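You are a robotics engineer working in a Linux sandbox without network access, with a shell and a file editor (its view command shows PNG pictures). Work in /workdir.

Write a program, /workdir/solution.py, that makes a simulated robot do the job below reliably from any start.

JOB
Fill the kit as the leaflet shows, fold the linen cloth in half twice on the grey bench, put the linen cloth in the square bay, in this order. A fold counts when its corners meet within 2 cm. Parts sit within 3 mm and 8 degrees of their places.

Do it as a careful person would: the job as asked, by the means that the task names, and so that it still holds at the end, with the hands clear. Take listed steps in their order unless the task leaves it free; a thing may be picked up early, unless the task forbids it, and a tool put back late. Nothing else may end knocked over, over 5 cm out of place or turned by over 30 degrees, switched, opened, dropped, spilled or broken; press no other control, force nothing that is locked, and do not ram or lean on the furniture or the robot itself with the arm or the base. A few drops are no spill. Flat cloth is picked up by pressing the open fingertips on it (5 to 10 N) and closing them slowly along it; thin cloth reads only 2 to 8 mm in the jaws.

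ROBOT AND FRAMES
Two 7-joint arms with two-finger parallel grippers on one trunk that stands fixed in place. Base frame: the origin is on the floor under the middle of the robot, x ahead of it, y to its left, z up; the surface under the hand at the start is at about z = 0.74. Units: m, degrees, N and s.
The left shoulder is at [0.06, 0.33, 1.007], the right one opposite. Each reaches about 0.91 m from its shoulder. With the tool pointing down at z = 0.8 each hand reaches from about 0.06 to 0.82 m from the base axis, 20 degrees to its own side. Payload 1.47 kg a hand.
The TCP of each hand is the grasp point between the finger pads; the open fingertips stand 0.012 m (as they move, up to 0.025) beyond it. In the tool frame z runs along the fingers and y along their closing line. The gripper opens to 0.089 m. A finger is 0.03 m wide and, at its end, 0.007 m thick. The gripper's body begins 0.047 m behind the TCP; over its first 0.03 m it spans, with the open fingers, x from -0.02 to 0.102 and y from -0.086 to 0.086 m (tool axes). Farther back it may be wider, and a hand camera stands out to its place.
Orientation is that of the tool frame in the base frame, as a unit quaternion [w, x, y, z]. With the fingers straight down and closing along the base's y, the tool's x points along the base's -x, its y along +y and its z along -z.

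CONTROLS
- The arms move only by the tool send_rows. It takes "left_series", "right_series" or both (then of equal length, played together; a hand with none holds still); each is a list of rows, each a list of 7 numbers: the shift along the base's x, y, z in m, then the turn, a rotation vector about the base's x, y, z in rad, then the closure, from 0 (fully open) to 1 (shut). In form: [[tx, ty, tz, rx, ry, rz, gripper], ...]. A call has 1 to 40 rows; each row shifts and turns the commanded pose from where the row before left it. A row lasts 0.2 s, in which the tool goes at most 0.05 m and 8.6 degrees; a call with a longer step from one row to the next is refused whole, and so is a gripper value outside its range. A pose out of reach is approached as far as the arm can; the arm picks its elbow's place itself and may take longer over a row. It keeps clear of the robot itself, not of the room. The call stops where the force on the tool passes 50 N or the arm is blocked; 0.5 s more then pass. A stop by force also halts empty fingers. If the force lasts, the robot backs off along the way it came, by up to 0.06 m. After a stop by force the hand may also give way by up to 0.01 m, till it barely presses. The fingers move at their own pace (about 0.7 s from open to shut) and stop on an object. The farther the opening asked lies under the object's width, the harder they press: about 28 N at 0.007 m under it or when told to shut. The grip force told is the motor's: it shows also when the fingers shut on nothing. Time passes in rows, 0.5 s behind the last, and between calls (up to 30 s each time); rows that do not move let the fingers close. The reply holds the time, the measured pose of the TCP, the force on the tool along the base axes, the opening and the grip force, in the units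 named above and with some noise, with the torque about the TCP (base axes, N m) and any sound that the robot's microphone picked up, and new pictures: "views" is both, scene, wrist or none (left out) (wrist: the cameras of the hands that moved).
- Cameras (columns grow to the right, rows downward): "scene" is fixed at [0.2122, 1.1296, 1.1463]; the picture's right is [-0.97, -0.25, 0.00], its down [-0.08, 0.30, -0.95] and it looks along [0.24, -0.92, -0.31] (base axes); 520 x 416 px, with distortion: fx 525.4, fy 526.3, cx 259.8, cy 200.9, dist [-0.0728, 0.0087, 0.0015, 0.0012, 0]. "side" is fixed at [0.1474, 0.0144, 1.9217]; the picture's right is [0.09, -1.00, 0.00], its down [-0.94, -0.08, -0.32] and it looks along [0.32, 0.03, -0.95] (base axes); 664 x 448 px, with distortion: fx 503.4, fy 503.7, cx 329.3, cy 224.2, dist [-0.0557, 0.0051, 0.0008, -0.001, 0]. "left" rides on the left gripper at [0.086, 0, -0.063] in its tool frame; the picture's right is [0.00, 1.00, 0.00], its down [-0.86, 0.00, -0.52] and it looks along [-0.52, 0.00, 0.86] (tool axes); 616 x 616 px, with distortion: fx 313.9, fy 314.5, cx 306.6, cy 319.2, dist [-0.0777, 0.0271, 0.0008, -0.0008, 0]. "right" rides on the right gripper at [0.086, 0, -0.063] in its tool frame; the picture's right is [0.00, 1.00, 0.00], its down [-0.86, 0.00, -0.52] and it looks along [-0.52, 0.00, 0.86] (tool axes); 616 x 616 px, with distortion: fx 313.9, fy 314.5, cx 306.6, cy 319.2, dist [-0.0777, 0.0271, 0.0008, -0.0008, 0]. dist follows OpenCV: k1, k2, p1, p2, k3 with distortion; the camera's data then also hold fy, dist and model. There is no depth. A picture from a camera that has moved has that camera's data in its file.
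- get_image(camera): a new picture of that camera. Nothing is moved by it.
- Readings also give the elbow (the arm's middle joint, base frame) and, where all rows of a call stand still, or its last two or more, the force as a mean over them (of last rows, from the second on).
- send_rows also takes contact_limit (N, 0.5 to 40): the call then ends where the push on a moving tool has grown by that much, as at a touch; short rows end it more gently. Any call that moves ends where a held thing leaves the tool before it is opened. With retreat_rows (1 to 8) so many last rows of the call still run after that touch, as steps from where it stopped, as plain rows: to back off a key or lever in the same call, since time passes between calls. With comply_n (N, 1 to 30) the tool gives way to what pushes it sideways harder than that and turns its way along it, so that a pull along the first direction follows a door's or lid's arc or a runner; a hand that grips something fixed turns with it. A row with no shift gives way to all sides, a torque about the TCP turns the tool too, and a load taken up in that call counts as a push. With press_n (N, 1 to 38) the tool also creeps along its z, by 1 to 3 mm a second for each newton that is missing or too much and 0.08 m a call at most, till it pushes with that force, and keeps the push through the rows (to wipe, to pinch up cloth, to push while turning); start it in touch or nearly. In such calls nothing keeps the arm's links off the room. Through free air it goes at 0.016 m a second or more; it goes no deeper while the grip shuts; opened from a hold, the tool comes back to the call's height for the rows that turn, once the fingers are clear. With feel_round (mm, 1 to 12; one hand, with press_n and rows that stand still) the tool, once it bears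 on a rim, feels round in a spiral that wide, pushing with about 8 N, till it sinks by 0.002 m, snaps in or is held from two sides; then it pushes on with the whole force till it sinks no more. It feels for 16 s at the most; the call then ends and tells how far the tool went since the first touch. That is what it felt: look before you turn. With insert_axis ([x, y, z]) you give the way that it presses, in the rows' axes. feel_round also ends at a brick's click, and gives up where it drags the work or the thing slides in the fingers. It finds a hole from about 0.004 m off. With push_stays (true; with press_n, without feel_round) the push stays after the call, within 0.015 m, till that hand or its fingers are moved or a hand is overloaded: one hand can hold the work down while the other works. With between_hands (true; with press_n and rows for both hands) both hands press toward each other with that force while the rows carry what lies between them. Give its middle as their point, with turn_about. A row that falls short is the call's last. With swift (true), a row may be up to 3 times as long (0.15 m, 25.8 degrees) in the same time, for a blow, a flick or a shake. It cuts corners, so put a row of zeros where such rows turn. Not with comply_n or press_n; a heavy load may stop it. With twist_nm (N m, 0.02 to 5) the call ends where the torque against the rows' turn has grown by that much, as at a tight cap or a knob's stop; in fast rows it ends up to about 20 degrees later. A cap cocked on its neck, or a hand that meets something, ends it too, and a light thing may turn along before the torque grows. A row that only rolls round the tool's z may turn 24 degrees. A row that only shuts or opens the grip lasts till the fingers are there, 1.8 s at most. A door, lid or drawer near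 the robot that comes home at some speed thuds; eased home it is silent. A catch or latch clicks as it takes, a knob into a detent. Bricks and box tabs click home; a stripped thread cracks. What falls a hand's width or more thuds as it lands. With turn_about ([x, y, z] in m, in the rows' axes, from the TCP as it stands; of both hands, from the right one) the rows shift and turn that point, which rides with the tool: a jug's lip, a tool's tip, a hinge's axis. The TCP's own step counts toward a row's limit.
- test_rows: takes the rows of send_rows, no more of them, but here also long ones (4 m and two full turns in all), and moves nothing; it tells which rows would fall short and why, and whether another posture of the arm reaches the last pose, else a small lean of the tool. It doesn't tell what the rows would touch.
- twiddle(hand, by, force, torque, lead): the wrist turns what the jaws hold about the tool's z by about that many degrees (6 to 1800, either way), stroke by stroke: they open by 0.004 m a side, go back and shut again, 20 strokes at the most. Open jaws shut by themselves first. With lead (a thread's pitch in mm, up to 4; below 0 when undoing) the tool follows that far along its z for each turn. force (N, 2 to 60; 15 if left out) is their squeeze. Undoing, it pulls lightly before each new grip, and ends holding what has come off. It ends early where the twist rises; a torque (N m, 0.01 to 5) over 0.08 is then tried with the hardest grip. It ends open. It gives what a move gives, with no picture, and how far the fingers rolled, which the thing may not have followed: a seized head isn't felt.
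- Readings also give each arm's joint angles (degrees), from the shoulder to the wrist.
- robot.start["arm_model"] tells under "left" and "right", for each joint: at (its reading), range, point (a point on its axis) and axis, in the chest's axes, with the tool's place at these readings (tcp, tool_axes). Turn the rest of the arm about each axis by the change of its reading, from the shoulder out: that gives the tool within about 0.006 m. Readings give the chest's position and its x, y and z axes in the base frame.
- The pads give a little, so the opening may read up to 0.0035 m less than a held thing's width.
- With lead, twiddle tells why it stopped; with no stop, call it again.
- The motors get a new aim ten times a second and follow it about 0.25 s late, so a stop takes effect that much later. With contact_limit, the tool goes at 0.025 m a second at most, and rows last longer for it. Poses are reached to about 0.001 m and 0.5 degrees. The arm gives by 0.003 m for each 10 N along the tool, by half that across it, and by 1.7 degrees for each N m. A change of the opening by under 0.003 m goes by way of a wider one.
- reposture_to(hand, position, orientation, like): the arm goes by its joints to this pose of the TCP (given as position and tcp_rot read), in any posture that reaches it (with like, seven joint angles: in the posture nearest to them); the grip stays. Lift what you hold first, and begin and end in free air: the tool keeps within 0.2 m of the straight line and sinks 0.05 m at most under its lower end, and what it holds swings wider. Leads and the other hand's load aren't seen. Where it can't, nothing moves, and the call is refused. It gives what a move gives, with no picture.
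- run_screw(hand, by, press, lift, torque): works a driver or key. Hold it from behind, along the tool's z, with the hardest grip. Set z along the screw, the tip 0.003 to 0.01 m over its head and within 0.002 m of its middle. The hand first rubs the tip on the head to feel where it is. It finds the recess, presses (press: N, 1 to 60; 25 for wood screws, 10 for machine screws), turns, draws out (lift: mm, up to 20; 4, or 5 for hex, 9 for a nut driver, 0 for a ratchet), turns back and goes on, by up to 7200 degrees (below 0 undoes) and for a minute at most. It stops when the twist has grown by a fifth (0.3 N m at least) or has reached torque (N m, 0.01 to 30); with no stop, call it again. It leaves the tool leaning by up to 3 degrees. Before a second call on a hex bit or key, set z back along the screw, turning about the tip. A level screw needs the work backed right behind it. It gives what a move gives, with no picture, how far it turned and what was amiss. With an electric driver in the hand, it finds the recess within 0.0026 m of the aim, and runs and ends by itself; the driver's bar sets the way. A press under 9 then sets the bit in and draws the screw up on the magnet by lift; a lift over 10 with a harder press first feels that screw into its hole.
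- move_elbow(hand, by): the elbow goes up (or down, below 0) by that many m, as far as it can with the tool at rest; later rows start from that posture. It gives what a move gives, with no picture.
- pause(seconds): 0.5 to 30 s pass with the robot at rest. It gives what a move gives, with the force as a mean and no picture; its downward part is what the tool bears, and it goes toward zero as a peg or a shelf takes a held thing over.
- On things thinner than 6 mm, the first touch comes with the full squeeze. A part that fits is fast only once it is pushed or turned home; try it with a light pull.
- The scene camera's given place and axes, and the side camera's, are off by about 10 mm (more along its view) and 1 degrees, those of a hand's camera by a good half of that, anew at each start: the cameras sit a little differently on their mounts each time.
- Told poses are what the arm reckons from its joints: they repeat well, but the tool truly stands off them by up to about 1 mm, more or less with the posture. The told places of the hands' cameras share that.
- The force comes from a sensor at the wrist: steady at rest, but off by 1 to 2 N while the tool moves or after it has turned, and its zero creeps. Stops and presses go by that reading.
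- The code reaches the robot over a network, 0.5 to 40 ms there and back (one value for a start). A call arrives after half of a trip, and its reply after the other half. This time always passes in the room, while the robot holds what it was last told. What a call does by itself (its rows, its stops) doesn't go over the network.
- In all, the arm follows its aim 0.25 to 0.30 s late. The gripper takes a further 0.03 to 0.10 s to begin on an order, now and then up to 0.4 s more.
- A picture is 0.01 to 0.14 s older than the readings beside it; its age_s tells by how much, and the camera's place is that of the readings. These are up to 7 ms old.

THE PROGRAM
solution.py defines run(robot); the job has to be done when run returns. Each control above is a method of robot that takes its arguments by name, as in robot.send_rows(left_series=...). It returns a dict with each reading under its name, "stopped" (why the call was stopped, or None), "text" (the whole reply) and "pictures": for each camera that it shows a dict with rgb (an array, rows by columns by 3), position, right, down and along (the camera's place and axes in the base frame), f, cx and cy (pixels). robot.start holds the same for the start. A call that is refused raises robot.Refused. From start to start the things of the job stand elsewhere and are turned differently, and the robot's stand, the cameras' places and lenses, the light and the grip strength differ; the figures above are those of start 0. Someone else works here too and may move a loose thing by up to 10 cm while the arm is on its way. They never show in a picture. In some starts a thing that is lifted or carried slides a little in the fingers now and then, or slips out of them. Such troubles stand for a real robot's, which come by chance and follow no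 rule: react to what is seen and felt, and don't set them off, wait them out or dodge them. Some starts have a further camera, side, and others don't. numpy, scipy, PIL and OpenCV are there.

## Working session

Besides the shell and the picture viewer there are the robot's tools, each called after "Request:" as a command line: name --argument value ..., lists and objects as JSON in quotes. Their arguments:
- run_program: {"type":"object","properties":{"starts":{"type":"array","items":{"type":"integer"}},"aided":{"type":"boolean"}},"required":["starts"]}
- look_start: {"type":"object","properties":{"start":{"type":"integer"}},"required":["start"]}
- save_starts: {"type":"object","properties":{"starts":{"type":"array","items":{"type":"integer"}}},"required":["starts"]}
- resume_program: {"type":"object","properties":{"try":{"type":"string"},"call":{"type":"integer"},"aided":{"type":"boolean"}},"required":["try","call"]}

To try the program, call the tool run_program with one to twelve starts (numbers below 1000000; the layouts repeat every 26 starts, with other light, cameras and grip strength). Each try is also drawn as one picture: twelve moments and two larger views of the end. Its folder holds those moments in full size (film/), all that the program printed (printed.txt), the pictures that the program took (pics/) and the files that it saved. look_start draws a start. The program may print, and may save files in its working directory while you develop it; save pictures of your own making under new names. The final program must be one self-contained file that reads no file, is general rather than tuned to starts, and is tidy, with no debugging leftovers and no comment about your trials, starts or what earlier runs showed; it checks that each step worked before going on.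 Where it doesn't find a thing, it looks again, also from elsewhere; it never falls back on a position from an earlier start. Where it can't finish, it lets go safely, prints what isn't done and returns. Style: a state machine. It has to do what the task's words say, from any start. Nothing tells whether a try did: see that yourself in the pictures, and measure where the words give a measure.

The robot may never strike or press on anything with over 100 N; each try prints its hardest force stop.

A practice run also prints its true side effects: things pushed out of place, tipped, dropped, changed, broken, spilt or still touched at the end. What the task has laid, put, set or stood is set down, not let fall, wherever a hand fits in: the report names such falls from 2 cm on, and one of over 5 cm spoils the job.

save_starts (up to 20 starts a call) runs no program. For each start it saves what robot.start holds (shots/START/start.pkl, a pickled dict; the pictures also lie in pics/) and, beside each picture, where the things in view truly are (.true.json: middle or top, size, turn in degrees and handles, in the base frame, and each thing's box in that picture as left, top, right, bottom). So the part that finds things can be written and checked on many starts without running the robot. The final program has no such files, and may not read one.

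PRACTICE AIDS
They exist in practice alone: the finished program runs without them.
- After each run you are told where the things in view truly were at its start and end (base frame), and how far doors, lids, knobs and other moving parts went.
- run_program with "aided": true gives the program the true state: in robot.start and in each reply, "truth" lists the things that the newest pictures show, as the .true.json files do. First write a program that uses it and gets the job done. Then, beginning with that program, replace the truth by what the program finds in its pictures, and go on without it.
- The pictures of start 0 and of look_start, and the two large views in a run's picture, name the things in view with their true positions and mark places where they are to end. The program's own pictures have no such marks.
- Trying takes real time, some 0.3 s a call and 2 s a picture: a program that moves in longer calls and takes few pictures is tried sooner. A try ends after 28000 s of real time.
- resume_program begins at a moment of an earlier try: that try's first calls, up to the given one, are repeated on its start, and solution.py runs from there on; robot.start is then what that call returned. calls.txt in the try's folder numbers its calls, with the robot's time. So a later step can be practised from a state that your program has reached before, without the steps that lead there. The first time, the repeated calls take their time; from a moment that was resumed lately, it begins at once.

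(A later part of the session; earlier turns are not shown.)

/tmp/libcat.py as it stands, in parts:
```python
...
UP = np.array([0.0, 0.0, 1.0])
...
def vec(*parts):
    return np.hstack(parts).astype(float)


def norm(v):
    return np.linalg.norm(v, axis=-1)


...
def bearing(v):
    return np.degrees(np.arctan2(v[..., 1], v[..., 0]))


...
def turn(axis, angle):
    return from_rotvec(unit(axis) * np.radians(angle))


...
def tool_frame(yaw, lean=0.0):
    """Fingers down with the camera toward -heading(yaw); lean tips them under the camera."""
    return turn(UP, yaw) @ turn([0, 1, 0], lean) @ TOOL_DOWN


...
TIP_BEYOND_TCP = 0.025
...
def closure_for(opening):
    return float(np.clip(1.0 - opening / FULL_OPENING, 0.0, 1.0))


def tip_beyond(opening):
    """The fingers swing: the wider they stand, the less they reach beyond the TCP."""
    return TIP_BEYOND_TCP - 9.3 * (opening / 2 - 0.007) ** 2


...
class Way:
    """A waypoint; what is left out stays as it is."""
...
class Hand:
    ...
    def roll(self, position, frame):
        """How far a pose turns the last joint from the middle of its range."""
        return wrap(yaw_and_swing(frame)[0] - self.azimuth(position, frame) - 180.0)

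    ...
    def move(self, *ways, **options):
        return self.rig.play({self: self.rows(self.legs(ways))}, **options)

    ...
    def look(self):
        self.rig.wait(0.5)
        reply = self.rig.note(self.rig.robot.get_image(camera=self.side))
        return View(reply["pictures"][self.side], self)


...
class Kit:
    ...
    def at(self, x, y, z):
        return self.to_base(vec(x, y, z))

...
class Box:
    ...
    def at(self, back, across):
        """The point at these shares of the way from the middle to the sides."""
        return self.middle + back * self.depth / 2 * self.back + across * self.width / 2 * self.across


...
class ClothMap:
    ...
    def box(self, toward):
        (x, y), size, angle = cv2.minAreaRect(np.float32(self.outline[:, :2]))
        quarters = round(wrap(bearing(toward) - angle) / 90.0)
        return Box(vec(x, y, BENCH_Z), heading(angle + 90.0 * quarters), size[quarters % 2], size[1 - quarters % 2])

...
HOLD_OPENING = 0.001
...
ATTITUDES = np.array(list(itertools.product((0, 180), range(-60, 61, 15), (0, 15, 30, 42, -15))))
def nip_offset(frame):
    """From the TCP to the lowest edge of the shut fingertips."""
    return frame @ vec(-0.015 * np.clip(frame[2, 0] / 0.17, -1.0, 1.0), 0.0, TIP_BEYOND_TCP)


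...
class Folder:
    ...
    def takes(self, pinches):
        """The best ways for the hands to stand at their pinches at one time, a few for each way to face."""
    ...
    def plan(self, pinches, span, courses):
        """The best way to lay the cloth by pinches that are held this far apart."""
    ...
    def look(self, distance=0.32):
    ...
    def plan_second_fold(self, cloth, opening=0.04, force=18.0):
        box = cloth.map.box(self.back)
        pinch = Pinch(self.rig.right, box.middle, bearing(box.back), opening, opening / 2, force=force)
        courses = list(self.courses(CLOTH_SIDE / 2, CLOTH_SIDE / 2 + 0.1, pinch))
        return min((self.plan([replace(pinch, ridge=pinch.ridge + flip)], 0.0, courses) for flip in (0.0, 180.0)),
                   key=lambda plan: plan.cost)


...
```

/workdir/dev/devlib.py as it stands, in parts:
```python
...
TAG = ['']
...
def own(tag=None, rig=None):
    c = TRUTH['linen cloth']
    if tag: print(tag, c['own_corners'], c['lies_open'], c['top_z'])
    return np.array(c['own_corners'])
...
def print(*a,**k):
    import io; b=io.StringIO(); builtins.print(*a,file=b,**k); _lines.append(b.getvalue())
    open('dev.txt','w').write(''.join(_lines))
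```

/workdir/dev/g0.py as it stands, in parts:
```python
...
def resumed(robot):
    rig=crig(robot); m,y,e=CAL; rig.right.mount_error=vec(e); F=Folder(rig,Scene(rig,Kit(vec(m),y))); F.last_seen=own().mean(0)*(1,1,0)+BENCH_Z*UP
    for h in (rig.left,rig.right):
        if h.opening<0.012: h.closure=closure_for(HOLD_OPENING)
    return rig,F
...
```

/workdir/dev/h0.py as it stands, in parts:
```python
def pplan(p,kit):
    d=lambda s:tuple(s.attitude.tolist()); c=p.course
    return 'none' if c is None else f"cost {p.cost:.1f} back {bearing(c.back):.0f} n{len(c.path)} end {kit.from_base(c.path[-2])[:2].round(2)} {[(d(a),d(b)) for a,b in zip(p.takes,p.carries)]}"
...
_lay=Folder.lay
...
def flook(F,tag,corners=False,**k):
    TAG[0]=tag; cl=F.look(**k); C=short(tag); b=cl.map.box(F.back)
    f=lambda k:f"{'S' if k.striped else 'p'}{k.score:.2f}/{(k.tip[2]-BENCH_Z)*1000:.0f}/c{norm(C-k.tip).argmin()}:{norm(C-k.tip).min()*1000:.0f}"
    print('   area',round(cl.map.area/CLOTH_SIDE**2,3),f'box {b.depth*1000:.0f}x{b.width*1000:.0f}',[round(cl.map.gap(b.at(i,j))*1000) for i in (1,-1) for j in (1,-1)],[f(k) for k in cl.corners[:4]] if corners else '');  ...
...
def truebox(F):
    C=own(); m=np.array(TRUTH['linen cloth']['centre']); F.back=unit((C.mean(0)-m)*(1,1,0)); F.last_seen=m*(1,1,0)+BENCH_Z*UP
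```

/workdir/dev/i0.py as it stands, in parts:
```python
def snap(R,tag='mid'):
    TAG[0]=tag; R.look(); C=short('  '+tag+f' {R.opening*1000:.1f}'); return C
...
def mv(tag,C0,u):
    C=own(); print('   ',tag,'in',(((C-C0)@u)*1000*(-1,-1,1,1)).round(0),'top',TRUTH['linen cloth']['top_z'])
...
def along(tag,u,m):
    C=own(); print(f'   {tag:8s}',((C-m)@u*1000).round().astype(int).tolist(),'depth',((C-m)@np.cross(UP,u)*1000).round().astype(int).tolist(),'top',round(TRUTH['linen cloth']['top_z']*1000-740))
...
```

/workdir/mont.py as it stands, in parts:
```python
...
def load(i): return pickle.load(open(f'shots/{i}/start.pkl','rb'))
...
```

View /workdir/v/a.png

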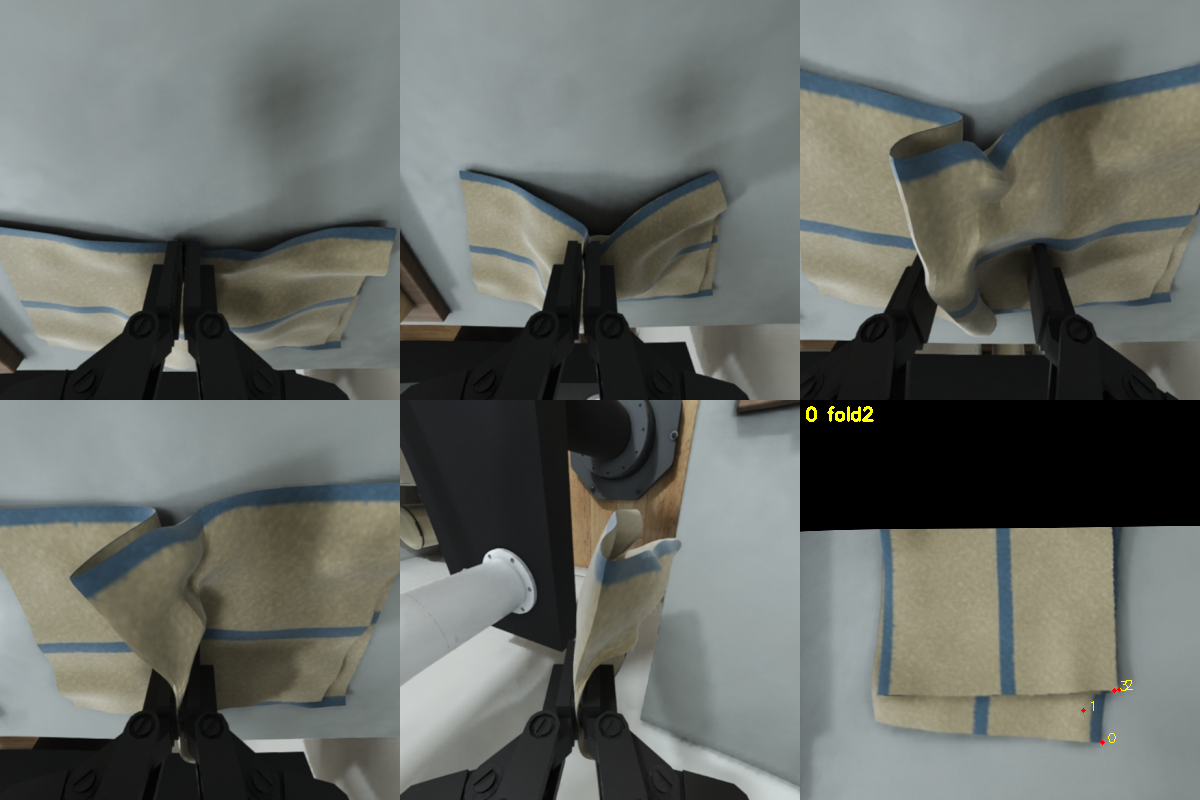

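```bash
cd /workdir && cat off.py | head -60; cat > /tmp/t.py <<'E'
import json,glob,numpy as np
for s in range(26):
    T={}
    for f in glob.glob(f'shots/{s}/pics/*.true.json'):
        d=json.load(open(f)); d=d if isinstance(d,list) else d.get('things',d)
        for t in d: T[t['name']]=t
    k=np.array(T['class kit']['centre'][:2]); sh=np.array([0.06,0.33])
    print(s,k.round(3),'L mid',np.linalg.norm(k+(-0.135,-0.36)-sh).round(3),'L f1',np.linalg.norm(k+(-0.02,-0.235)-sh).round(3),'R bay',np.linalg.norm(k+(0.07,-0.083)-(0.06,-0.33)).round(3))
E
python3 /tmp/t.py
```

```text
# offline helpers: load library and logged views
import pickle,glob,cv2,numpy as np,types,sys
src=''.join(open(f).read() for f in sorted(glob.glob('/workdir/src/*.py')))
open('/tmp/libcat.py','w').write(src)
sys.path.insert(0,'/tmp'); sys.dont_write_bytecode=True
from libcat import *
np.set_printoptions(precision=4,suppress=True,linewidth=200)
class FakeRig(Rig):
    def __init__(s,state):
        s.state=state; s.left,s.right=Hand(s,'left'),Hand(s,'right')
def views(path,tags=None,side=None):
    if not path.endswith('.pkl'): path=f'/workdir/runs/{path}/log.pkl'
    out=[]
    for l in pickle.load(open(path,'rb')):
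        if tags and l['tag'] not in tags: continue
        if side and l['side']!=side: continue
        rig=FakeRig(l['state']); h=getattr(rig,l['side']); h.mount_error=l['err']
        pic=dict(l['pic']); pic['rgb']=cv2.imdecode(pic['png'],1)
        v=View(pic,h); v.truth=l['truth']; v.tag=l['tag']; v.rig=rig; out.append(v)
    return out
def save(name,ims,cols=3,w=None):
    ims=[np.ascontiguousarray(i) for i in ims]
    if w: ims=[cv2.resize(i,(w,int(i.shape[0]*w/i.shape[1])),interpolation=cv2.INTER_AREA if w<i.shape[1] else cv2.INTER_CUBIC) for i in ims]
    H=max(i.shape[0] for i in ims); W=max(i.shape[1] for i in ims)
    ims=[np.pad(i if i.ndim==3 else np.dstack([i]*3),((0,H-i.shape[0]),(0,W-i.shape[1]),(0,0))) for i in ims]
    while len(ims)%cols: ims.append(ims[0]*0)
    cv2.imwrite(f'/workdir/v/{name}.png',np.vstack([np.hstack(ims[i:i+cols]) for i in range(0,len(ims),cols)])[:,:,::-1])
import os
def calibrated(run,tags=None):
    """left views of a survey run with calibration applied"""
    f=f'/workdir/runs/{run}/cal.pkl'
    V=views(run,side='left')
    if os.path.exists(f): mid,yaw,err=pickle.load(open(f,'rb')); kit=Kit(mid,yaw)
    else:
        W=[v for v in V if v.tag in('over','lkit')]; K=np.array(W[1].truth['class kit']['centre'])
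        kit,err=calibrate(W,K+[0,0.09,0]); pickle.dump((kit.middle,kit.yaw,err),open(f,'wb'))
    T={}
    for v in V: v.calibrate(err); T.update(v.truth)
    cast=colour_cast([v for v in V if v.tag=='lkit'],kit)
    for v in V: v.hand.colour_cast=cast
    return [v for v in V if not tags or v.tag in tags],kit,T

def draw(v,pls,scale=1,im=None):
    if im is None: im=cv2.resize(v.rgb,None,fx=scale,fy=scale,interpolation=cv2.INTER_CUBIC)
    for p in pls:
        if p is None: continue
        pts,_,sh=outline(p.part.shape,p.middle,p.axis,v)
        for q in v.project(pts[sh]): cv2.circle(im,tuple(((q+0.5)*scale-0.5).round().astype(int)),1 if scale>1 else 0,(0,255,0),-1)
    return im

def logged(run):
    """views of a Job run with calibration and cast as the program had them, and the kit"""
    V=views(run); K=None
    W=[v for v in V if v.tag.startswith('find_kit') and v.hand.side=='left']
    f=f'/workdir/runs/{run}/cal.pkl'
    if os.path.exists(f): mid,yaw,err=pickle.load(open(f,'rb')); kit=Kit(mid,yaw)
    else:
        kit,err=calibrate(W[-5:],np.array(W[-1].truth['class kit']['centre'])+[0,0.09,0]); pickle.dump((kit.middle,kit.yaw,err),open(f,'wb'))
    for v in W: v.calibrate(err)
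    cast=colour_cast(W[-5:],kit); T={}
0 [0.512 0.077] L mid 0.69 L f1 0.652 R bay 0.614
1 [0.462 0.127] L mid 0.623 L f1 0.581 R bay 0.602
2 [0.362 0.077] L mid 0.635 L f1 0.564 R bay 0.493
3 [ 0.412 -0.023] L mid 0.745 L f1 0.675 R bay 0.478
4 [0.512 0.077] L mid 0.69 L f1 0.652 R bay 0.614
5 [0.462 0.177] L mid 0.578 L f1 0.544 R bay 0.634
6 [0.512 0.027] L mid 0.735 L f1 0.69 R bay 0.59
7 [0.512 0.127] L mid 0.646 L f1 0.615 R bay 0.642
8 [0.462 0.027] L mid 0.715 L f1 0.66 R bay 0.546
9 [0.562 0.027] L mid 0.758 L f1 0.722 R bay 0.634
10 [0.462 0.077] L mid 0.669 L f1 0.62 R bay 0.573
11 [0.512 0.077] L mid 0.69 L f1 0.652 R bay 0.614
12 [0.462 0.127] L mid 0.623 L f1 0.581 R bay 0.602
13 [0.512 0.177] L mid 0.603 L f1 0.581 R bay 0.673
14 [0.462 0.077] L mid 0.669 L f1 0.62 R bay 0.573
15 [0.412 0.077] L mid 0.65 L f1 0.59 R bay 0.532
16 [ 0.512 -0.023] L mid 0.78 L f1 0.73 R bay 0.568
17 [0.562 0.127] L mid 0.672 L f1 0.651 R bay 0.683
18 [0.462 0.027] L mid 0.715 L f1 0.66 R bay 0.546
19 [0.462 0.127] L mid 0.623 L f1 0.581 R bay 0.602
20 [0.562 0.077] L mid 0.714 L f1 0.686 R bay 0.657
21 [0.462 0.077] L mid 0.669 L f1 0.62 R bay 0.573
22 [ 0.512 -0.073] L mid 0.826 L f1 0.77 R bay 0.55
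23 [0.362 0.077] L mid 0.635 L f1 0.564 R bay 0.493
24 [0.512 0.027] L mid 0.735 L f1 0.69 R bay 0.59
25 [0.512 0.077] L mid 0.69 L f1 0.652 R bay 0.614
```

```bash
cd /workdir && cat >> dev/i0.py <<'E'
def fold2_small(F,cl,op=0.02,lean=0,force=7,shift=0.0,asym=0.0,off=0.0,look=True):
    """shift: toward the open edge; asym: travel of the hand toward -across while closing; off: end place toward -across"""
    global ATTITUDES
    keep=ATTITUDES; ATTITUDES=np.array([(0,0,lean),(180,0,-lean)])
    R=F.rig.right; box=cl.map.box(F.back); plan=F.plan_second_fold(cl,op); ATTITUDES=keep
    print('  plan',op,lean,force,shift,asym,pplan(plan,F.kit)); st=plan.takes[0]; fr=st.ways[0].frame
    def S(tag): TAG[0]='mid'; R.look(); along(tag+f' {R.opening*1000:.1f}',box.across,box.middle)
    pos=lambda p,h,o=0.0: p+h*UP-nip_offset(fr)+(TIP_BEYOND_TCP-tip_beyond(o))*fr[:,2]*(o>0)
    M=box.middle+shift*box.back-off*box.across; A=M+asym*box.across
    R.move(Way(vec(R.position[:2],max(R.position[2],0.83))),Way(pos(A,0.06),fr,closure_for(op)),Way(pos(A,0.005,op),step=0.015))
    along('flat',box.across,box.middle)
    R.move(Way(rows=5),Way(R.position+M-A,closure=closure_for(HOLD_OPENING),rows=int(op/0.0035)),Way(rows=3),press_n=force,insert_axis=[0,0,-1]); S('pinch')
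    F.approach=F.take=lambda *a:None
    _t=F.rig.together; n=[0]
    def tg(w,**k):
        r=_t(w,**k); n[0]+=1
        if n[0]<2: snap(R)
        return r
    F.rig.together=tg; _lay(F,plan); F.rig.together=_t; del F.approach,F.take
    cl=flook(F,'fold2',distance=0.22); b=cl.map.box(F.back); along('final',b.back,b.at(-1,0)); return cl
E
cat > ex <<'E'
#!/bin/bash
# ex run 'python body' : resume build with a fold-1 look first
cd /workdir; cat > /tmp/ex.py <<F
@guarded
def run(robot):
    rig,F=resumed(robot); truebox(F); cl=flook(F,'fold1',distance=0.27); R=rig.right
    $2
F
./rs $1 "dev/i0.py /tmp/ex.py"
E
chmod +x ex; ./ex 032_start0 'fold2_small(F,cl,0.02)'
```

```text
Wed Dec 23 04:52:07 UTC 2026
```

Request:
resume_program --try "032_start0" --call 69 --aided true

```text
start 0: the program ran to its end; ended at 212 s after 29 calls; force stops 0; side effects: none; picture: runs/040_start0/film.png
truly, at the start (base frame, m): green gel jar middle [0.432, 0.355, 0.766], turned -100.0 degrees; blue gel jar middle [0.445, 0.298, 0.766], turned 0.0 degrees; pink gel jar middle [0.364, 0.533, 0.754], turned -78.0 degrees; purple gel jar middle [0.515, 0.377, 0.766], turned 95.0 degrees; beige gel jar middle [0.505, 0.295, 0.766], turned 107.0 degrees; ring mould middle [0.427, 0.523, 0.751], turned 147.0 degrees; mixing beaker middle [0.626, 0.405, 0.772], turned 27.0 degrees; gloss bottle middle [0.385, 0.438, 0.791], turned 125.0 degrees; yellow tint bottle middle [0.377, 0.35, 0.787], turned -49.0 degrees; red tint bottle middle [0.666, 0.339, 0.787], turned 37.0 degrees; small resin bottle middle [0.588, 0.497, 0.787], turned 167.0 degrees; linen cloth middle [0.571, -0.324, 0.76], its own corners [[0.644, -0.424, 0.741], [0.592, -0.345, 0.741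], [0.525, -0.253, 0.741], [0.463, -0.361, 0.741]], 25% lying open; grey bench top [0.735, 0.205, 0.74], turned -90.0 degrees; square bay top [0.512, -0.006, 0.757], turned -90.0 degrees; class kit middle [0.512, 0.077, 0.762], turned -90.0 degrees; kit board middle [0.63, 0.175, 0.75], turned -90.0 degrees
truly, at the end (base frame, m): green gel jar middle [0.432, 0.355, 0.766], turned -100.0 degrees; blue gel jar middle [0.445, 0.298, 0.766], turned 0.0 degrees; pink gel jar middle [0.364, 0.533, 0.754], turned -78.0 degrees; purple gel jar middle [0.515, 0.377, 0.766], turned 95.0 degrees; beige gel jar middle [0.505, 0.295, 0.766], turned 107.0 degrees; ring mould middle [0.427, 0.523, 0.751], turned 147.0 degrees; mixing beaker middle [0.626, 0.405, 0.772], turned 27.0 degrees; gloss bottle middle [0.385, 0.438, 0.791], turned 125.0 degrees; yellow tint bottle middle [0.377, 0.35, 0.787], turned -49.0 degrees; red tint bottle middle [0.666, 0.339, 0.787], turned 37.0 degrees; small resin bottle middle [0.588, 0.497, 0.787], turned 167.0 degrees; linen cloth middle [0.466, -0.279, 0.742], its own corners [[0.393, -0.412, 0.746], [0.397, -0.398, 0.746], [0.407, -0.144, 0.743], [0.406, -0.145, 0.741]], 50% lying open; grey bench top [0.735, 0.205, 0.74], turned -90.0 degrees; square bay top [0.512, -0.006, 0.757], turned -90.0 degrees; class kit middle [0.512, 0.077, 0.762], turned -90.0 degrees; kit board middle [0.63, 0.175, 0.75], turned -90.0 degrees
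```

```bash
cd /workdir && ./ex 032_start0 'fold2_small(F,cl,0.02,25,shift=-0.015)'
```

```text
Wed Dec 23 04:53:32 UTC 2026
```

Request:
resume_program --try "032_start0" --call 69 --aided true

```text
start 0: the program ran to its end; ended at 213 s after 29 calls; force stops 0; side effects: none; picture: runs/041_start0/film.png
truly, at the start (base frame, m): green gel jar middle [0.432, 0.355, 0.766], turned -100.0 degrees; blue gel jar middle [0.445, 0.298, 0.766], turned 0.0 degrees; pink gel jar middle [0.364, 0.533, 0.754], turned -78.0 degrees; purple gel jar middle [0.515, 0.377, 0.766], turned 95.0 degrees; beige gel jar middle [0.505, 0.295, 0.766], turned 107.0 degrees; ring mould middle [0.427, 0.523, 0.751], turned 147.0 degrees; mixing beaker middle [0.626, 0.405, 0.772], turned 27.0 degrees; gloss bottle middle [0.385, 0.438, 0.791], turned 125.0 degrees; yellow tint bottle middle [0.377, 0.35, 0.787], turned -49.0 degrees; red tint bottle middle [0.666, 0.339, 0.787], turned 37.0 degrees; small resin bottle middle [0.588, 0.497, 0.787], turned 167.0 degrees; linen cloth middle [0.571, -0.324, 0.76], its own corners [[0.644, -0.424, 0.741], [0.592, -0.345, 0.741], [0.525, -0.253, 0.741], [0.463, -0.361, 0.741]], 25% lying open; grey bench top [0.735, 0.205, 0.74], turned -90.0 degrees; square bay top [0.512, -0.006, 0.757], turned -90.0 degrees; class kit middle [0.512, 0.077, 0.762], turned -90.0 degrees; kit board middle [0.63, 0.175, 0.75], turned -90.0 degrees
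truly, at the end (base frame, m): green gel jar middle [0.432, 0.355, 0.766], turned -100.0 degrees; blue gel jar middle [0.445, 0.298, 0.766], turned 0.0 degrees; pink gel jar middle [0.364, 0.533, 0.754], turned -78.0 degrees; purple gel jar middle [0.515, 0.377, 0.766], turned 95.0 degrees; beige gel jar middle [0.505, 0.295, 0.766], turned 107.0 degrees; ring mould middle [0.427, 0.523, 0.751], turned 147.0 degrees; mixing beaker middle [0.626, 0.405, 0.772], turned 27.0 degrees; gloss bottle middle [0.385, 0.438, 0.791], turned 125.0 degrees; yellow tint bottle middle [0.377, 0.35, 0.787], turned -49.0 degrees; red tint bottle middle [0.666, 0.339, 0.787], turned 37.0 degrees; small resin bottle middle [0.588, 0.497, 0.787], turned 167.0 degrees; linen cloth middle [0.461, -0.279, 0.742], its own corners [[0.394, -0.413, 0.746], [0.398, -0.404, 0.746], [0.397, -0.143, 0.742], [0.396, -0.149, 0.741]], 51% lying open; grey bench top [0.735, 0.205, 0.74], turned -90.0 degrees; square bay top [0.512, -0.006, 0.757], turned -90.0 degrees; class kit middle [0.512, 0.077, 0.762], turned -90.0 degrees; kit board middle [0.63, 0.175, 0.75], turned -90.0 degrees
```

```bash
cd /workdir && H=0.12 ./cshow 04[01] mid,fold2 3
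```

```text
== 040_start0
fold1 0.5 0.758 z [5, 5, 0, 0] 01:10 02:280 03:274 12:270 13:264 23:6
   area 0.516 box 141x281 [7, 4, 3, 3]
  plan 0.02 0 7 0.0 0.0 cost 0.0 back -180 n6 end [-0.02 -0.34] [((0, 0, 0), (0, 0, 0))]
   flat     [-141, -131, 139, 133] depth [65, 62, 65, 65] top 18
   pinch 0.0 [-139, -126, 132, 129] depth [66, 64, 68, 66] top 23
  mid 0.0 0.49 0.759 z [5, 6, 0, 0] 01:13 02:272 03:268 12:259 13:255 23:4
fold2 0.5 0.755 z [5, 5, 2, 0] 01:15 02:268 03:267 12:254 13:253 23:2
   area 0.512 box 139x278 [7, 4, 3, 3]
   final    [137, 133, 137, 138] depth [136, 122, -132, -131] top 15
== 041_start0
fold1 0.5 0.758 z [5, 5, 0, 0] 01:10 02:280 03:274 12:270 13:264 23:6
   area 0.515 box 141x281 [6, 5, 3, 4]
  plan 0.02 25 7 -0.015 0.0 cost 0.8 back -180 n6 end [-0.02 -0.34] [((0, 0, 25), (0, 0, 25))]
   flat     [-141, -131, 139, 133] depth [64, 61, 66, 66] top 18
   pinch 0.0 [-139, -129, 138, 132] depth [63, 60, 65, 66] top 17
  mid 0.0 0.5 0.757 z [5, 5, 0, 0] 01:10 02:277 03:271 12:267 13:261 23:6
fold2 0.51 0.75 z [5, 5, 1, 0] 01:10 02:270 03:264 12:261 13:255 23:6
   area 0.52 box 140x282 [6, 4, 3, 6]
   final    [139, 135, 139, 140] depth [135, 126, -135, -129] top 10
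```

View /workdir/v/a.png

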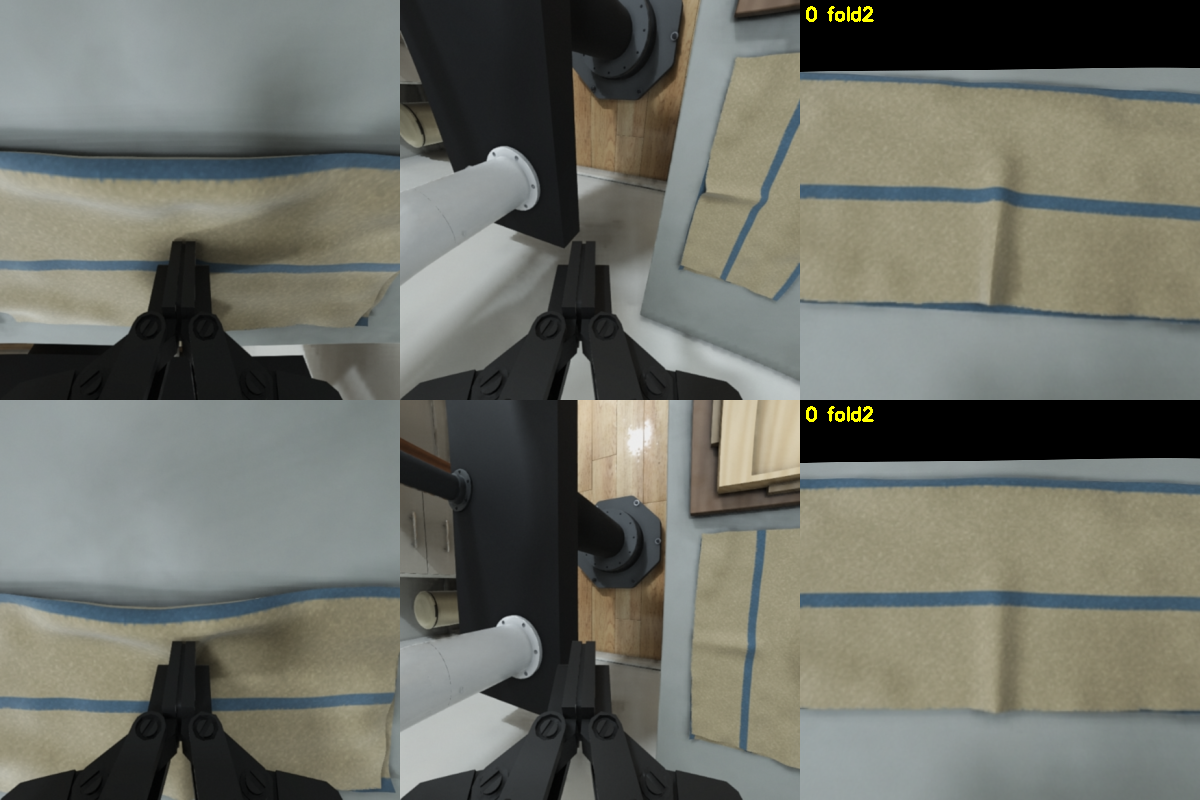

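```bash
cd /workdir && cat >> dev/i0.py <<'E'
def straddle(F,box,s,lean,outside,op=0.04,force=8,edge=1,lift=0.04):
    R=F.rig.right; out=edge*box.back
    C0=own()
    fr=min([tool_frame(bearing(-out),-lean),tool_frame(bearing(out),lean)],key=lambda f:abs(R.roll(box.middle,f)))
    P=box.at(edge,0)+s*box.across+outside*out
    low=fr@vec(0.015*np.sign(fr[:,0]@out),0,TIP_BEYOND_TCP)
    pos=lambda h,o=0.0: P+h*UP-low+(TIP_BEYOND_TCP-tip_beyond(o))*fr[:,2]*(o>0)
    R.move(Way(vec(R.position[:2],max(R.position[2],0.83))),Way(pos(0.06),fr,closure_for(op)),Way(pos(0.005,op),step=0.015))
    R.move(Way(rows=5),Way(closure=closure_for(HOLD_OPENING),rows=int(op/0.0035)),Way(rows=3),press_n=force,insert_axis=[0,0,-1])
    print('straddle',s,lean,outside,'open',round(R.opening*1000,1),'z',round((R.position+low)[2]*1000-740,1)); TAG[0]='mid'; R.look(); mv('pinch',C0,box.across)
    R.move(Way(pos(lift),step=0.01),Way(rows=2)); R.look(); mv('lift',C0,box.across)
    R.move(Way(pos(0.004),step=0.01)); R.move(Way(closure=closure_for(op+0.01),rows=10),Way(rows=2),press_n=5,insert_axis=[0,0,-1]); R.move(Way(pos(0.05))); R.look(); mv('after',C0,box.across)
E
./ex 032_start0 'box=cl.map.box(F.back); straddle(F,box,0,12,0.006); straddle(F,box,0.0,-0.01,0.012)'
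```

```text
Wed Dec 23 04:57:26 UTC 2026
```

Request:
resume_program --try "032_start0" --call 69 --aided true

```text
start 0: the program ran to its end; ended at 229 s after 34 calls; force stops 0; side effects: none; picture: runs/042_start0/film.png
truly, at the start (base frame, m): green gel jar middle [0.432, 0.355, 0.766], turned -100.0 degrees; blue gel jar middle [0.445, 0.298, 0.766], turned 0.0 degrees; pink gel jar middle [0.364, 0.533, 0.754], turned -78.0 degrees; purple gel jar middle [0.515, 0.377, 0.766], turned 95.0 degrees; beige gel jar middle [0.505, 0.295, 0.766], turned 107.0 degrees; ring mould middle [0.427, 0.523, 0.751], turned 147.0 degrees; mixing beaker middle [0.626, 0.405, 0.772], turned 27.0 degrees; gloss bottle middle [0.385, 0.438, 0.791], turned 125.0 degrees; yellow tint bottle middle [0.377, 0.35, 0.787], turned -49.0 degrees; red tint bottle middle [0.666, 0.339, 0.787], turned 37.0 degrees; small resin bottle middle [0.588, 0.497, 0.787], turned 167.0 degrees; linen cloth middle [0.571, -0.324, 0.76], its own corners [[0.644, -0.424, 0.741], [0.592, -0.345, 0.741], [0.525, -0.253, 0.741], [0.463, -0.361, 0.741]], 25% lying open; grey bench top [0.735, 0.205, 0.74], turned -90.0 degrees; square bay top [0.512, -0.006, 0.757], turned -90.0 degrees; class kit middle [0.512, 0.077, 0.762], turned -90.0 degrees; kit board middle [0.63, 0.175, 0.75], turned -90.0 degrees
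truly, at the end (base frame, m): green gel jar middle [0.432, 0.355, 0.766], turned -100.0 degrees; blue gel jar middle [0.445, 0.298, 0.766], turned 0.0 degrees; pink gel jar middle [0.364, 0.533, 0.754], turned -78.0 degrees; purple gel jar middle [0.515, 0.377, 0.766], turned 95.0 degrees; beige gel jar middle [0.505, 0.295, 0.766], turned 107.0 degrees; ring mould middle [0.427, 0.523, 0.751], turned 147.0 degrees; mixing beaker middle [0.626, 0.405, 0.772], turned 27.0 degrees; gloss bottle middle [0.385, 0.438, 0.791], turned 125.0 degrees; yellow tint bottle middle [0.377, 0.35, 0.787], turned -49.0 degrees; red tint bottle middle [0.666, 0.339, 0.787], turned 37.0 degrees; small resin bottle middle [0.588, 0.497, 0.787], turned 167.0 degrees; linen cloth middle [0.43, -0.285, 0.744], its own corners [[0.378, -0.422, 0.746], [0.359, -0.386, 0.741], [0.344, -0.177, 0.741], [0.358, -0.17, 0.741]], 48% lying open; grey bench top [0.735, 0.205, 0.74], turned -90.0 degrees; square bay top [0.512, -0.006, 0.757], turned -90.0 degrees; class kit middle [0.512, 0.077, 0.762], turned -90.0 degrees; kit board middle [0.63, 0.175, 0.75], turned -90.0 degrees
```

```bash
cd /workdir && ./show 042_start0 3 3 500
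```

```text
fold1 0.5 0.758 z [5, 5, 0, 0] 01:10 02:280 03:274 12:270 13:264 23:6
   area 0.515 box 140x281 [6, 4, 2, 4] 
straddle 0 12 0.006 open 2.0 z -0.4
    pinch in [-10. -14. -18.  -2.] top 0.761
    lift in [-10. -28. -33.  -2.] top 0.794
    after in [ -6. -28. -11.   0.] top 0.759
straddle 0.0 -0.01 0.012 open 2.5 z 1.6
    pinch in [-11.  -9. -33. -20.] top 0.764
    lift in [-11. -25. -36. -20.] top 0.798
    after in [  7.   3. -25. -23.] top 0.763
```

View /workdir/v/a.png

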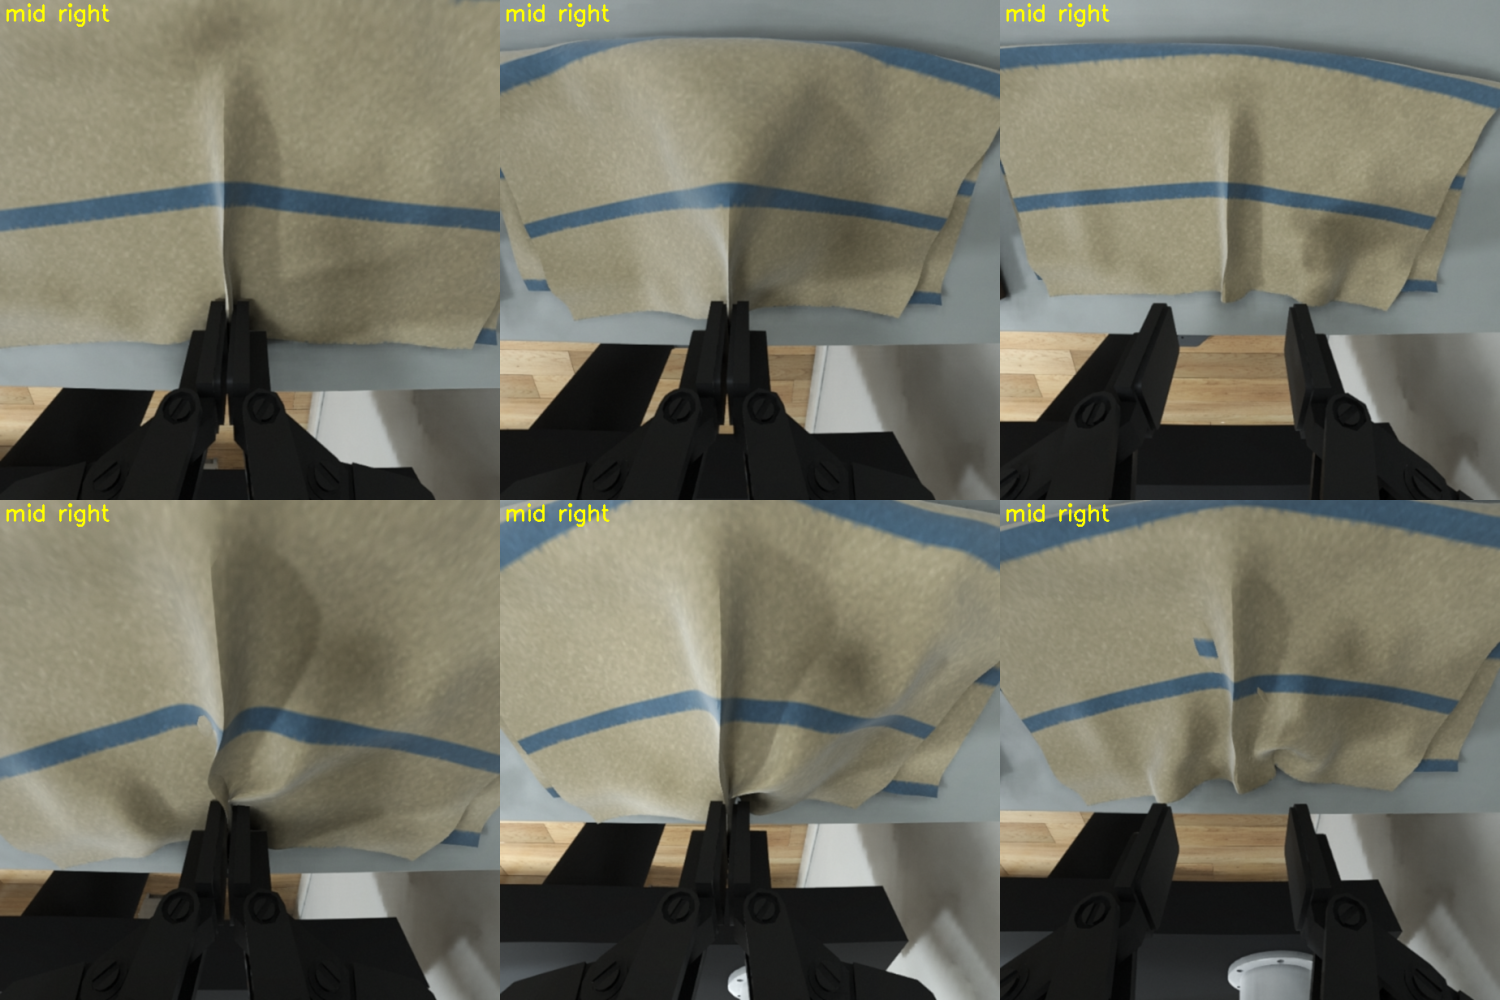

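```bash
cd /workdir && cat >> dev/i0.py <<'E'
def plough(F,E,out,op=0.04,gap=0.006,tilt=4.0,force=8,lean=0.0):
    """E edge point; inner finger stays"""
    R=F.rig.right
    fr0=min([tool_frame(bearing(out)+s,lean*s/90) for s in (90,-90)],key=lambda f:abs(R.roll(E,f)))
    fr=turn(np.cross(UP,out),tilt)@fr0
    N=E+(gap-op)*out
    pos=lambda p,h,o=0.0: p+h*UP-nip_offset(fr)+(TIP_BEYOND_TCP-tip_beyond(o))*fr[:,2]*(o>0)
    A=N+op/2*out
    R.move(Way(vec(R.position[:2],max(R.position[2],0.83))),Way(pos(A,0.06),fr,closure_for(op)),Way(pos(A,0.006,op),step=0.015))
    R.move(Way(rows=5),Way(R.position+N-A,closure=closure_for(HOLD_OPENING),rows=int(op/0.0035)),Way(rows=3),press_n=force,insert_axis=[0,0,-1])
    print('plough open',round(R.opening*1000,1),'z',round((R.position+nip_offset(fr))[2]*1000-740,1)); TAG[0]='mid'; R.look()
    return N,fr
def slide(F,P,d,force=3,op=0.0):
    R=F.rig.right; fr=min([tool_frame(bearing(d)+s) for s in (90,-90)],key=lambda f:abs(R.roll(P,f))); pos=P-nip_offset(fr)
    R.move(Way(vec(R.position[:2],max(R.position[2],0.83))),Way(pos+0.05*UP,fr,closure_for(op+0.004)),Way(pos+0.010*UP,step=0.015))
    R.move(Way(rows=8),Way(R.position+d,step=0.004),Way(rows=2),press_n=force,insert_axis=[0,0,-1]); print('slide z',round((R.position+nip_offset(fr))[2]*1000-740,1))
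    R.move(Way(R.position+0.05*UP,step=0.015))
def final(F,tag='fold2'):
    cl=flook(F,tag,distance=0.22); b=cl.map.box(F.back); along('final',b.back,b.at(-1,0)); return cl
E
./ex 032_start0 'box=cl.map.box(F.back); u,m=box.across,box.middle
    for e in (1,-1):
        N,fr=plough(F,box.at(e,0),e*box.back); along("pl",u,m); R.move(Way(R.position+0.04*UP,step=0.01),Way(rows=2)); R.look(); along("lift",u,m)
        R.move(Way(R.position-0.036*UP,step=0.01),Way(closure=0.5,rows=5),Way(R.position+0.03*UP)); R.look(); along("after",u,m)'
```

```text
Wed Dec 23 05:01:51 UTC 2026
```

Request:
resume_program --try "032_start0" --call 69 --aided true

```text
start 0: the program ran to its end; ended at 211 s after 30 calls; force stops 0; side effects: none; picture: runs/043_start0/film.png
truly, at the start (base frame, m): green gel jar middle [0.432, 0.355, 0.766], turned -100.0 degrees; blue gel jar middle [0.445, 0.298, 0.766], turned 0.0 degrees; pink gel jar middle [0.364, 0.533, 0.754], turned -78.0 degrees; purple gel jar middle [0.515, 0.377, 0.766], turned 95.0 degrees; beige gel jar middle [0.505, 0.295, 0.766], turned 107.0 degrees; ring mould middle [0.427, 0.523, 0.751], turned 147.0 degrees; mixing beaker middle [0.626, 0.405, 0.772], turned 27.0 degrees; gloss bottle middle [0.385, 0.438, 0.791], turned 125.0 degrees; yellow tint bottle middle [0.377, 0.35, 0.787], turned -49.0 degrees; red tint bottle middle [0.666, 0.339, 0.787], turned 37.0 degrees; small resin bottle middle [0.588, 0.497, 0.787], turned 167.0 degrees; linen cloth middle [0.571, -0.324, 0.76], its own corners [[0.644, -0.424, 0.741], [0.592, -0.345, 0.741], [0.525, -0.253, 0.741], [0.463, -0.361, 0.741]], 25% lying open; grey bench top [0.735, 0.205, 0.74], turned -90.0 degrees; square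 bay top [0.512, -0.006, 0.757], turned -90.0 degrees; class kit middle [0.512, 0.077, 0.762], turned -90.0 degrees; kit board middle [0.63, 0.175, 0.75], turned -90.0 degrees
truly, at the end (base frame, m): green gel jar middle [0.432, 0.355, 0.766], turned -100.0 degrees; blue gel jar middle [0.445, 0.298, 0.766], turned 0.0 degrees; pink gel jar middle [0.364, 0.533, 0.754], turned -78.0 degrees; purple gel jar middle [0.515, 0.377, 0.766], turned 95.0 degrees; beige gel jar middle [0.505, 0.295, 0.766], turned 107.0 degrees; ring mould middle [0.427, 0.523, 0.751], turned 147.0 degrees; mixing beaker middle [0.626, 0.405, 0.772], turned 27.0 degrees; gloss bottle middle [0.385, 0.438, 0.791], turned 125.0 degrees; yellow tint bottle middle [0.377, 0.35, 0.787], turned -49.0 degrees; red tint bottle middle [0.666, 0.339, 0.787], turned 37.0 degrees; small resin bottle middle [0.588, 0.497, 0.787], turned 167.0 degrees; linen cloth middle [0.455, -0.281, 0.744], its own corners [[0.386, -0.414, 0.745], [0.387, -0.404, 0.746], [0.398, -0.141, 0.742], [0.406, -0.147, 0.741]], 46% lying open; grey bench top [0.735, 0.205, 0.74], turned -90.0 degrees; square bay top [0.512, -0.006, 0.757], turned -90.0 degrees; class kit middle [0.512, 0.077, 0.762], turned -90.0 degrees; kit board middle [0.63, 0.175, 0.75], turned -90.0 degrees
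```

```bash
cd /workdir && ./ex 032_start0 'cl=fold2_small(F,cl,0.04,asym=0.02); b=cl.map.box(F.back); slide(F,b.middle,0.025*b.back); final(F,"slid")'
```

```text
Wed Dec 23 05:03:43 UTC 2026
```

Request:
resume_program --try "032_start0" --call 69 --aided true

```text
start 0: the program ran to its end; ended at 236 s after 42 calls; force stops 0; side effects: none; picture: runs/044_start0/film.png
truly, at the start (base frame, m): green gel jar middle [0.432, 0.355, 0.766], turned -100.0 degrees; blue gel jar middle [0.445, 0.298, 0.766], turned 0.0 degrees; pink gel jar middle [0.364, 0.533, 0.754], turned -78.0 degrees; purple gel jar middle [0.515, 0.377, 0.766], turned 95.0 degrees; beige gel jar middle [0.505, 0.295, 0.766], turned 107.0 degrees; ring mould middle [0.427, 0.523, 0.751], turned 147.0 degrees; mixing beaker middle [0.626, 0.405, 0.772], turned 27.0 degrees; gloss bottle middle [0.385, 0.438, 0.791], turned 125.0 degrees; yellow tint bottle middle [0.377, 0.35, 0.787], turned -49.0 degrees; red tint bottle middle [0.666, 0.339, 0.787], turned 37.0 degrees; small resin bottle middle [0.588, 0.497, 0.787], turned 167.0 degrees; linen cloth middle [0.571, -0.324, 0.76], its own corners [[0.644, -0.424, 0.741], [0.592, -0.345, 0.741], [0.525, -0.253, 0.741], [0.463, -0.361, 0.741]], 25% lying open; grey bench top [0.735, 0.205, 0.74], turned -90.0 degrees; square bay top [0.512, -0.006, 0.757], turned -90.0 degrees; class kit middle [0.512, 0.077, 0.762], turned -90.0 degrees; kit board middle [0.63, 0.175, 0.75], turned -90.0 degrees
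truly, at the end (base frame, m): green gel jar middle [0.432, 0.355, 0.766], turned -100.0 degrees; blue gel jar middle [0.445, 0.298, 0.766], turned 0.0 degrees; pink gel jar middle [0.364, 0.533, 0.754], turned -78.0 degrees; purple gel jar middle [0.515, 0.377, 0.766], turned 95.0 degrees; beige gel jar middle [0.505, 0.295, 0.766], turned 107.0 degrees; ring mould middle [0.427, 0.523, 0.751], turned 147.0 degrees; mixing beaker middle [0.626, 0.405, 0.772], turned 27.0 degrees; gloss bottle middle [0.385, 0.438, 0.791], turned 125.0 degrees; yellow tint bottle middle [0.377, 0.35, 0.787], turned -49.0 degrees; red tint bottle middle [0.666, 0.339, 0.787], turned 37.0 degrees; small resin bottle middle [0.588, 0.497, 0.787], turned 167.0 degrees; linen cloth middle [0.45, -0.272, 0.747], its own corners [[0.373, -0.326, 0.741], [0.383, -0.307, 0.741], [0.424, -0.365, 0.741], [0.419, -0.339, 0.741]], 26% lying open; grey bench top [0.735, 0.205, 0.74], turned -90.0 degrees; square bay top [0.512, -0.006, 0.757], turned -90.0 degrees; class kit middle [0.512, 0.077, 0.762], turned -90.0 degrees; kit board middle [0.63, 0.175, 0.75], turned -90.0 degrees
```

```bash
cd /workdir && sed -i 's/if len(V)%3: /if t=="mid": /' cshow && H=0.12 ./cshow 04[34] mid,fold2,slid 3
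```

```text
== 043_start0
fold1 0.5 0.758 z [5, 5, 0, 0] 01:10 02:280 03:274 12:270 13:264 23:6
   area 0.515 box 141x281 [6, 5, 3, 4]
plough open 2.5 z 1.5
   pl       [-131, -124, 133, 125] depth [64, 60, 62, 60] top 17
   lift     [-132, -116, 120, 125] depth [64, 68, 72, 61] top 52
   after    [-134, -119, 133, 129] depth [63, 68, 70, 60] top 17
plough open 4.5 z 1.3
   pl       [-139, -125, 140, 135] depth [60, 66, 64, 54] top 20
   lift     [-139, -125, 137, 134] depth [57, 59, 58, 50] top 51
   after    [-134, -124, 139, 133] depth [57, 56, 46, 38] top 26
== 044_start0
fold1 0.5 0.758 z [5, 5, 0, 0] 01:10 02:280 03:274 12:270 13:264 23:6
   area 0.515 box 140x281 [6, 4, 2, 4]
  plan 0.04 0 7 0.0 0.02 cost 0.0 back -180 n6 end [-0.03 -0.34] [((0, 0, 0), (0, 0, 0))]
   flat     [-141, -131, 139, 133] depth [65, 62, 66, 66] top 18
   pinch 2.5 [-140, -130, 90, 93] depth [65, 61, 80, 72] top 30
  mid 2.5 0.11 0.928 z [37, 44, 81, 62] 01:16 02:56 03:46 12:57 13:33 23:53
fold2 0.25 0.778 z [0, 0, 0, 3] 01:22 02:69 03:43 12:75 13:43 23:32
   area 0.261 box 157x162 [26, 37, 34, 35]
   final    [158, 147, 100, 116] depth [46, 26, 83, 55] top 38
slide z 3.8
slid 0.26 0.78 z [0, 0, 0, 0] 01:21 02:64 03:48 12:71 13:48 23:26
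   area 0.26 box 151x169 [39, 40, 28, 16]
   final    [152, 138, 110, 110] depth [37, 20, 86, 59] top 40
```

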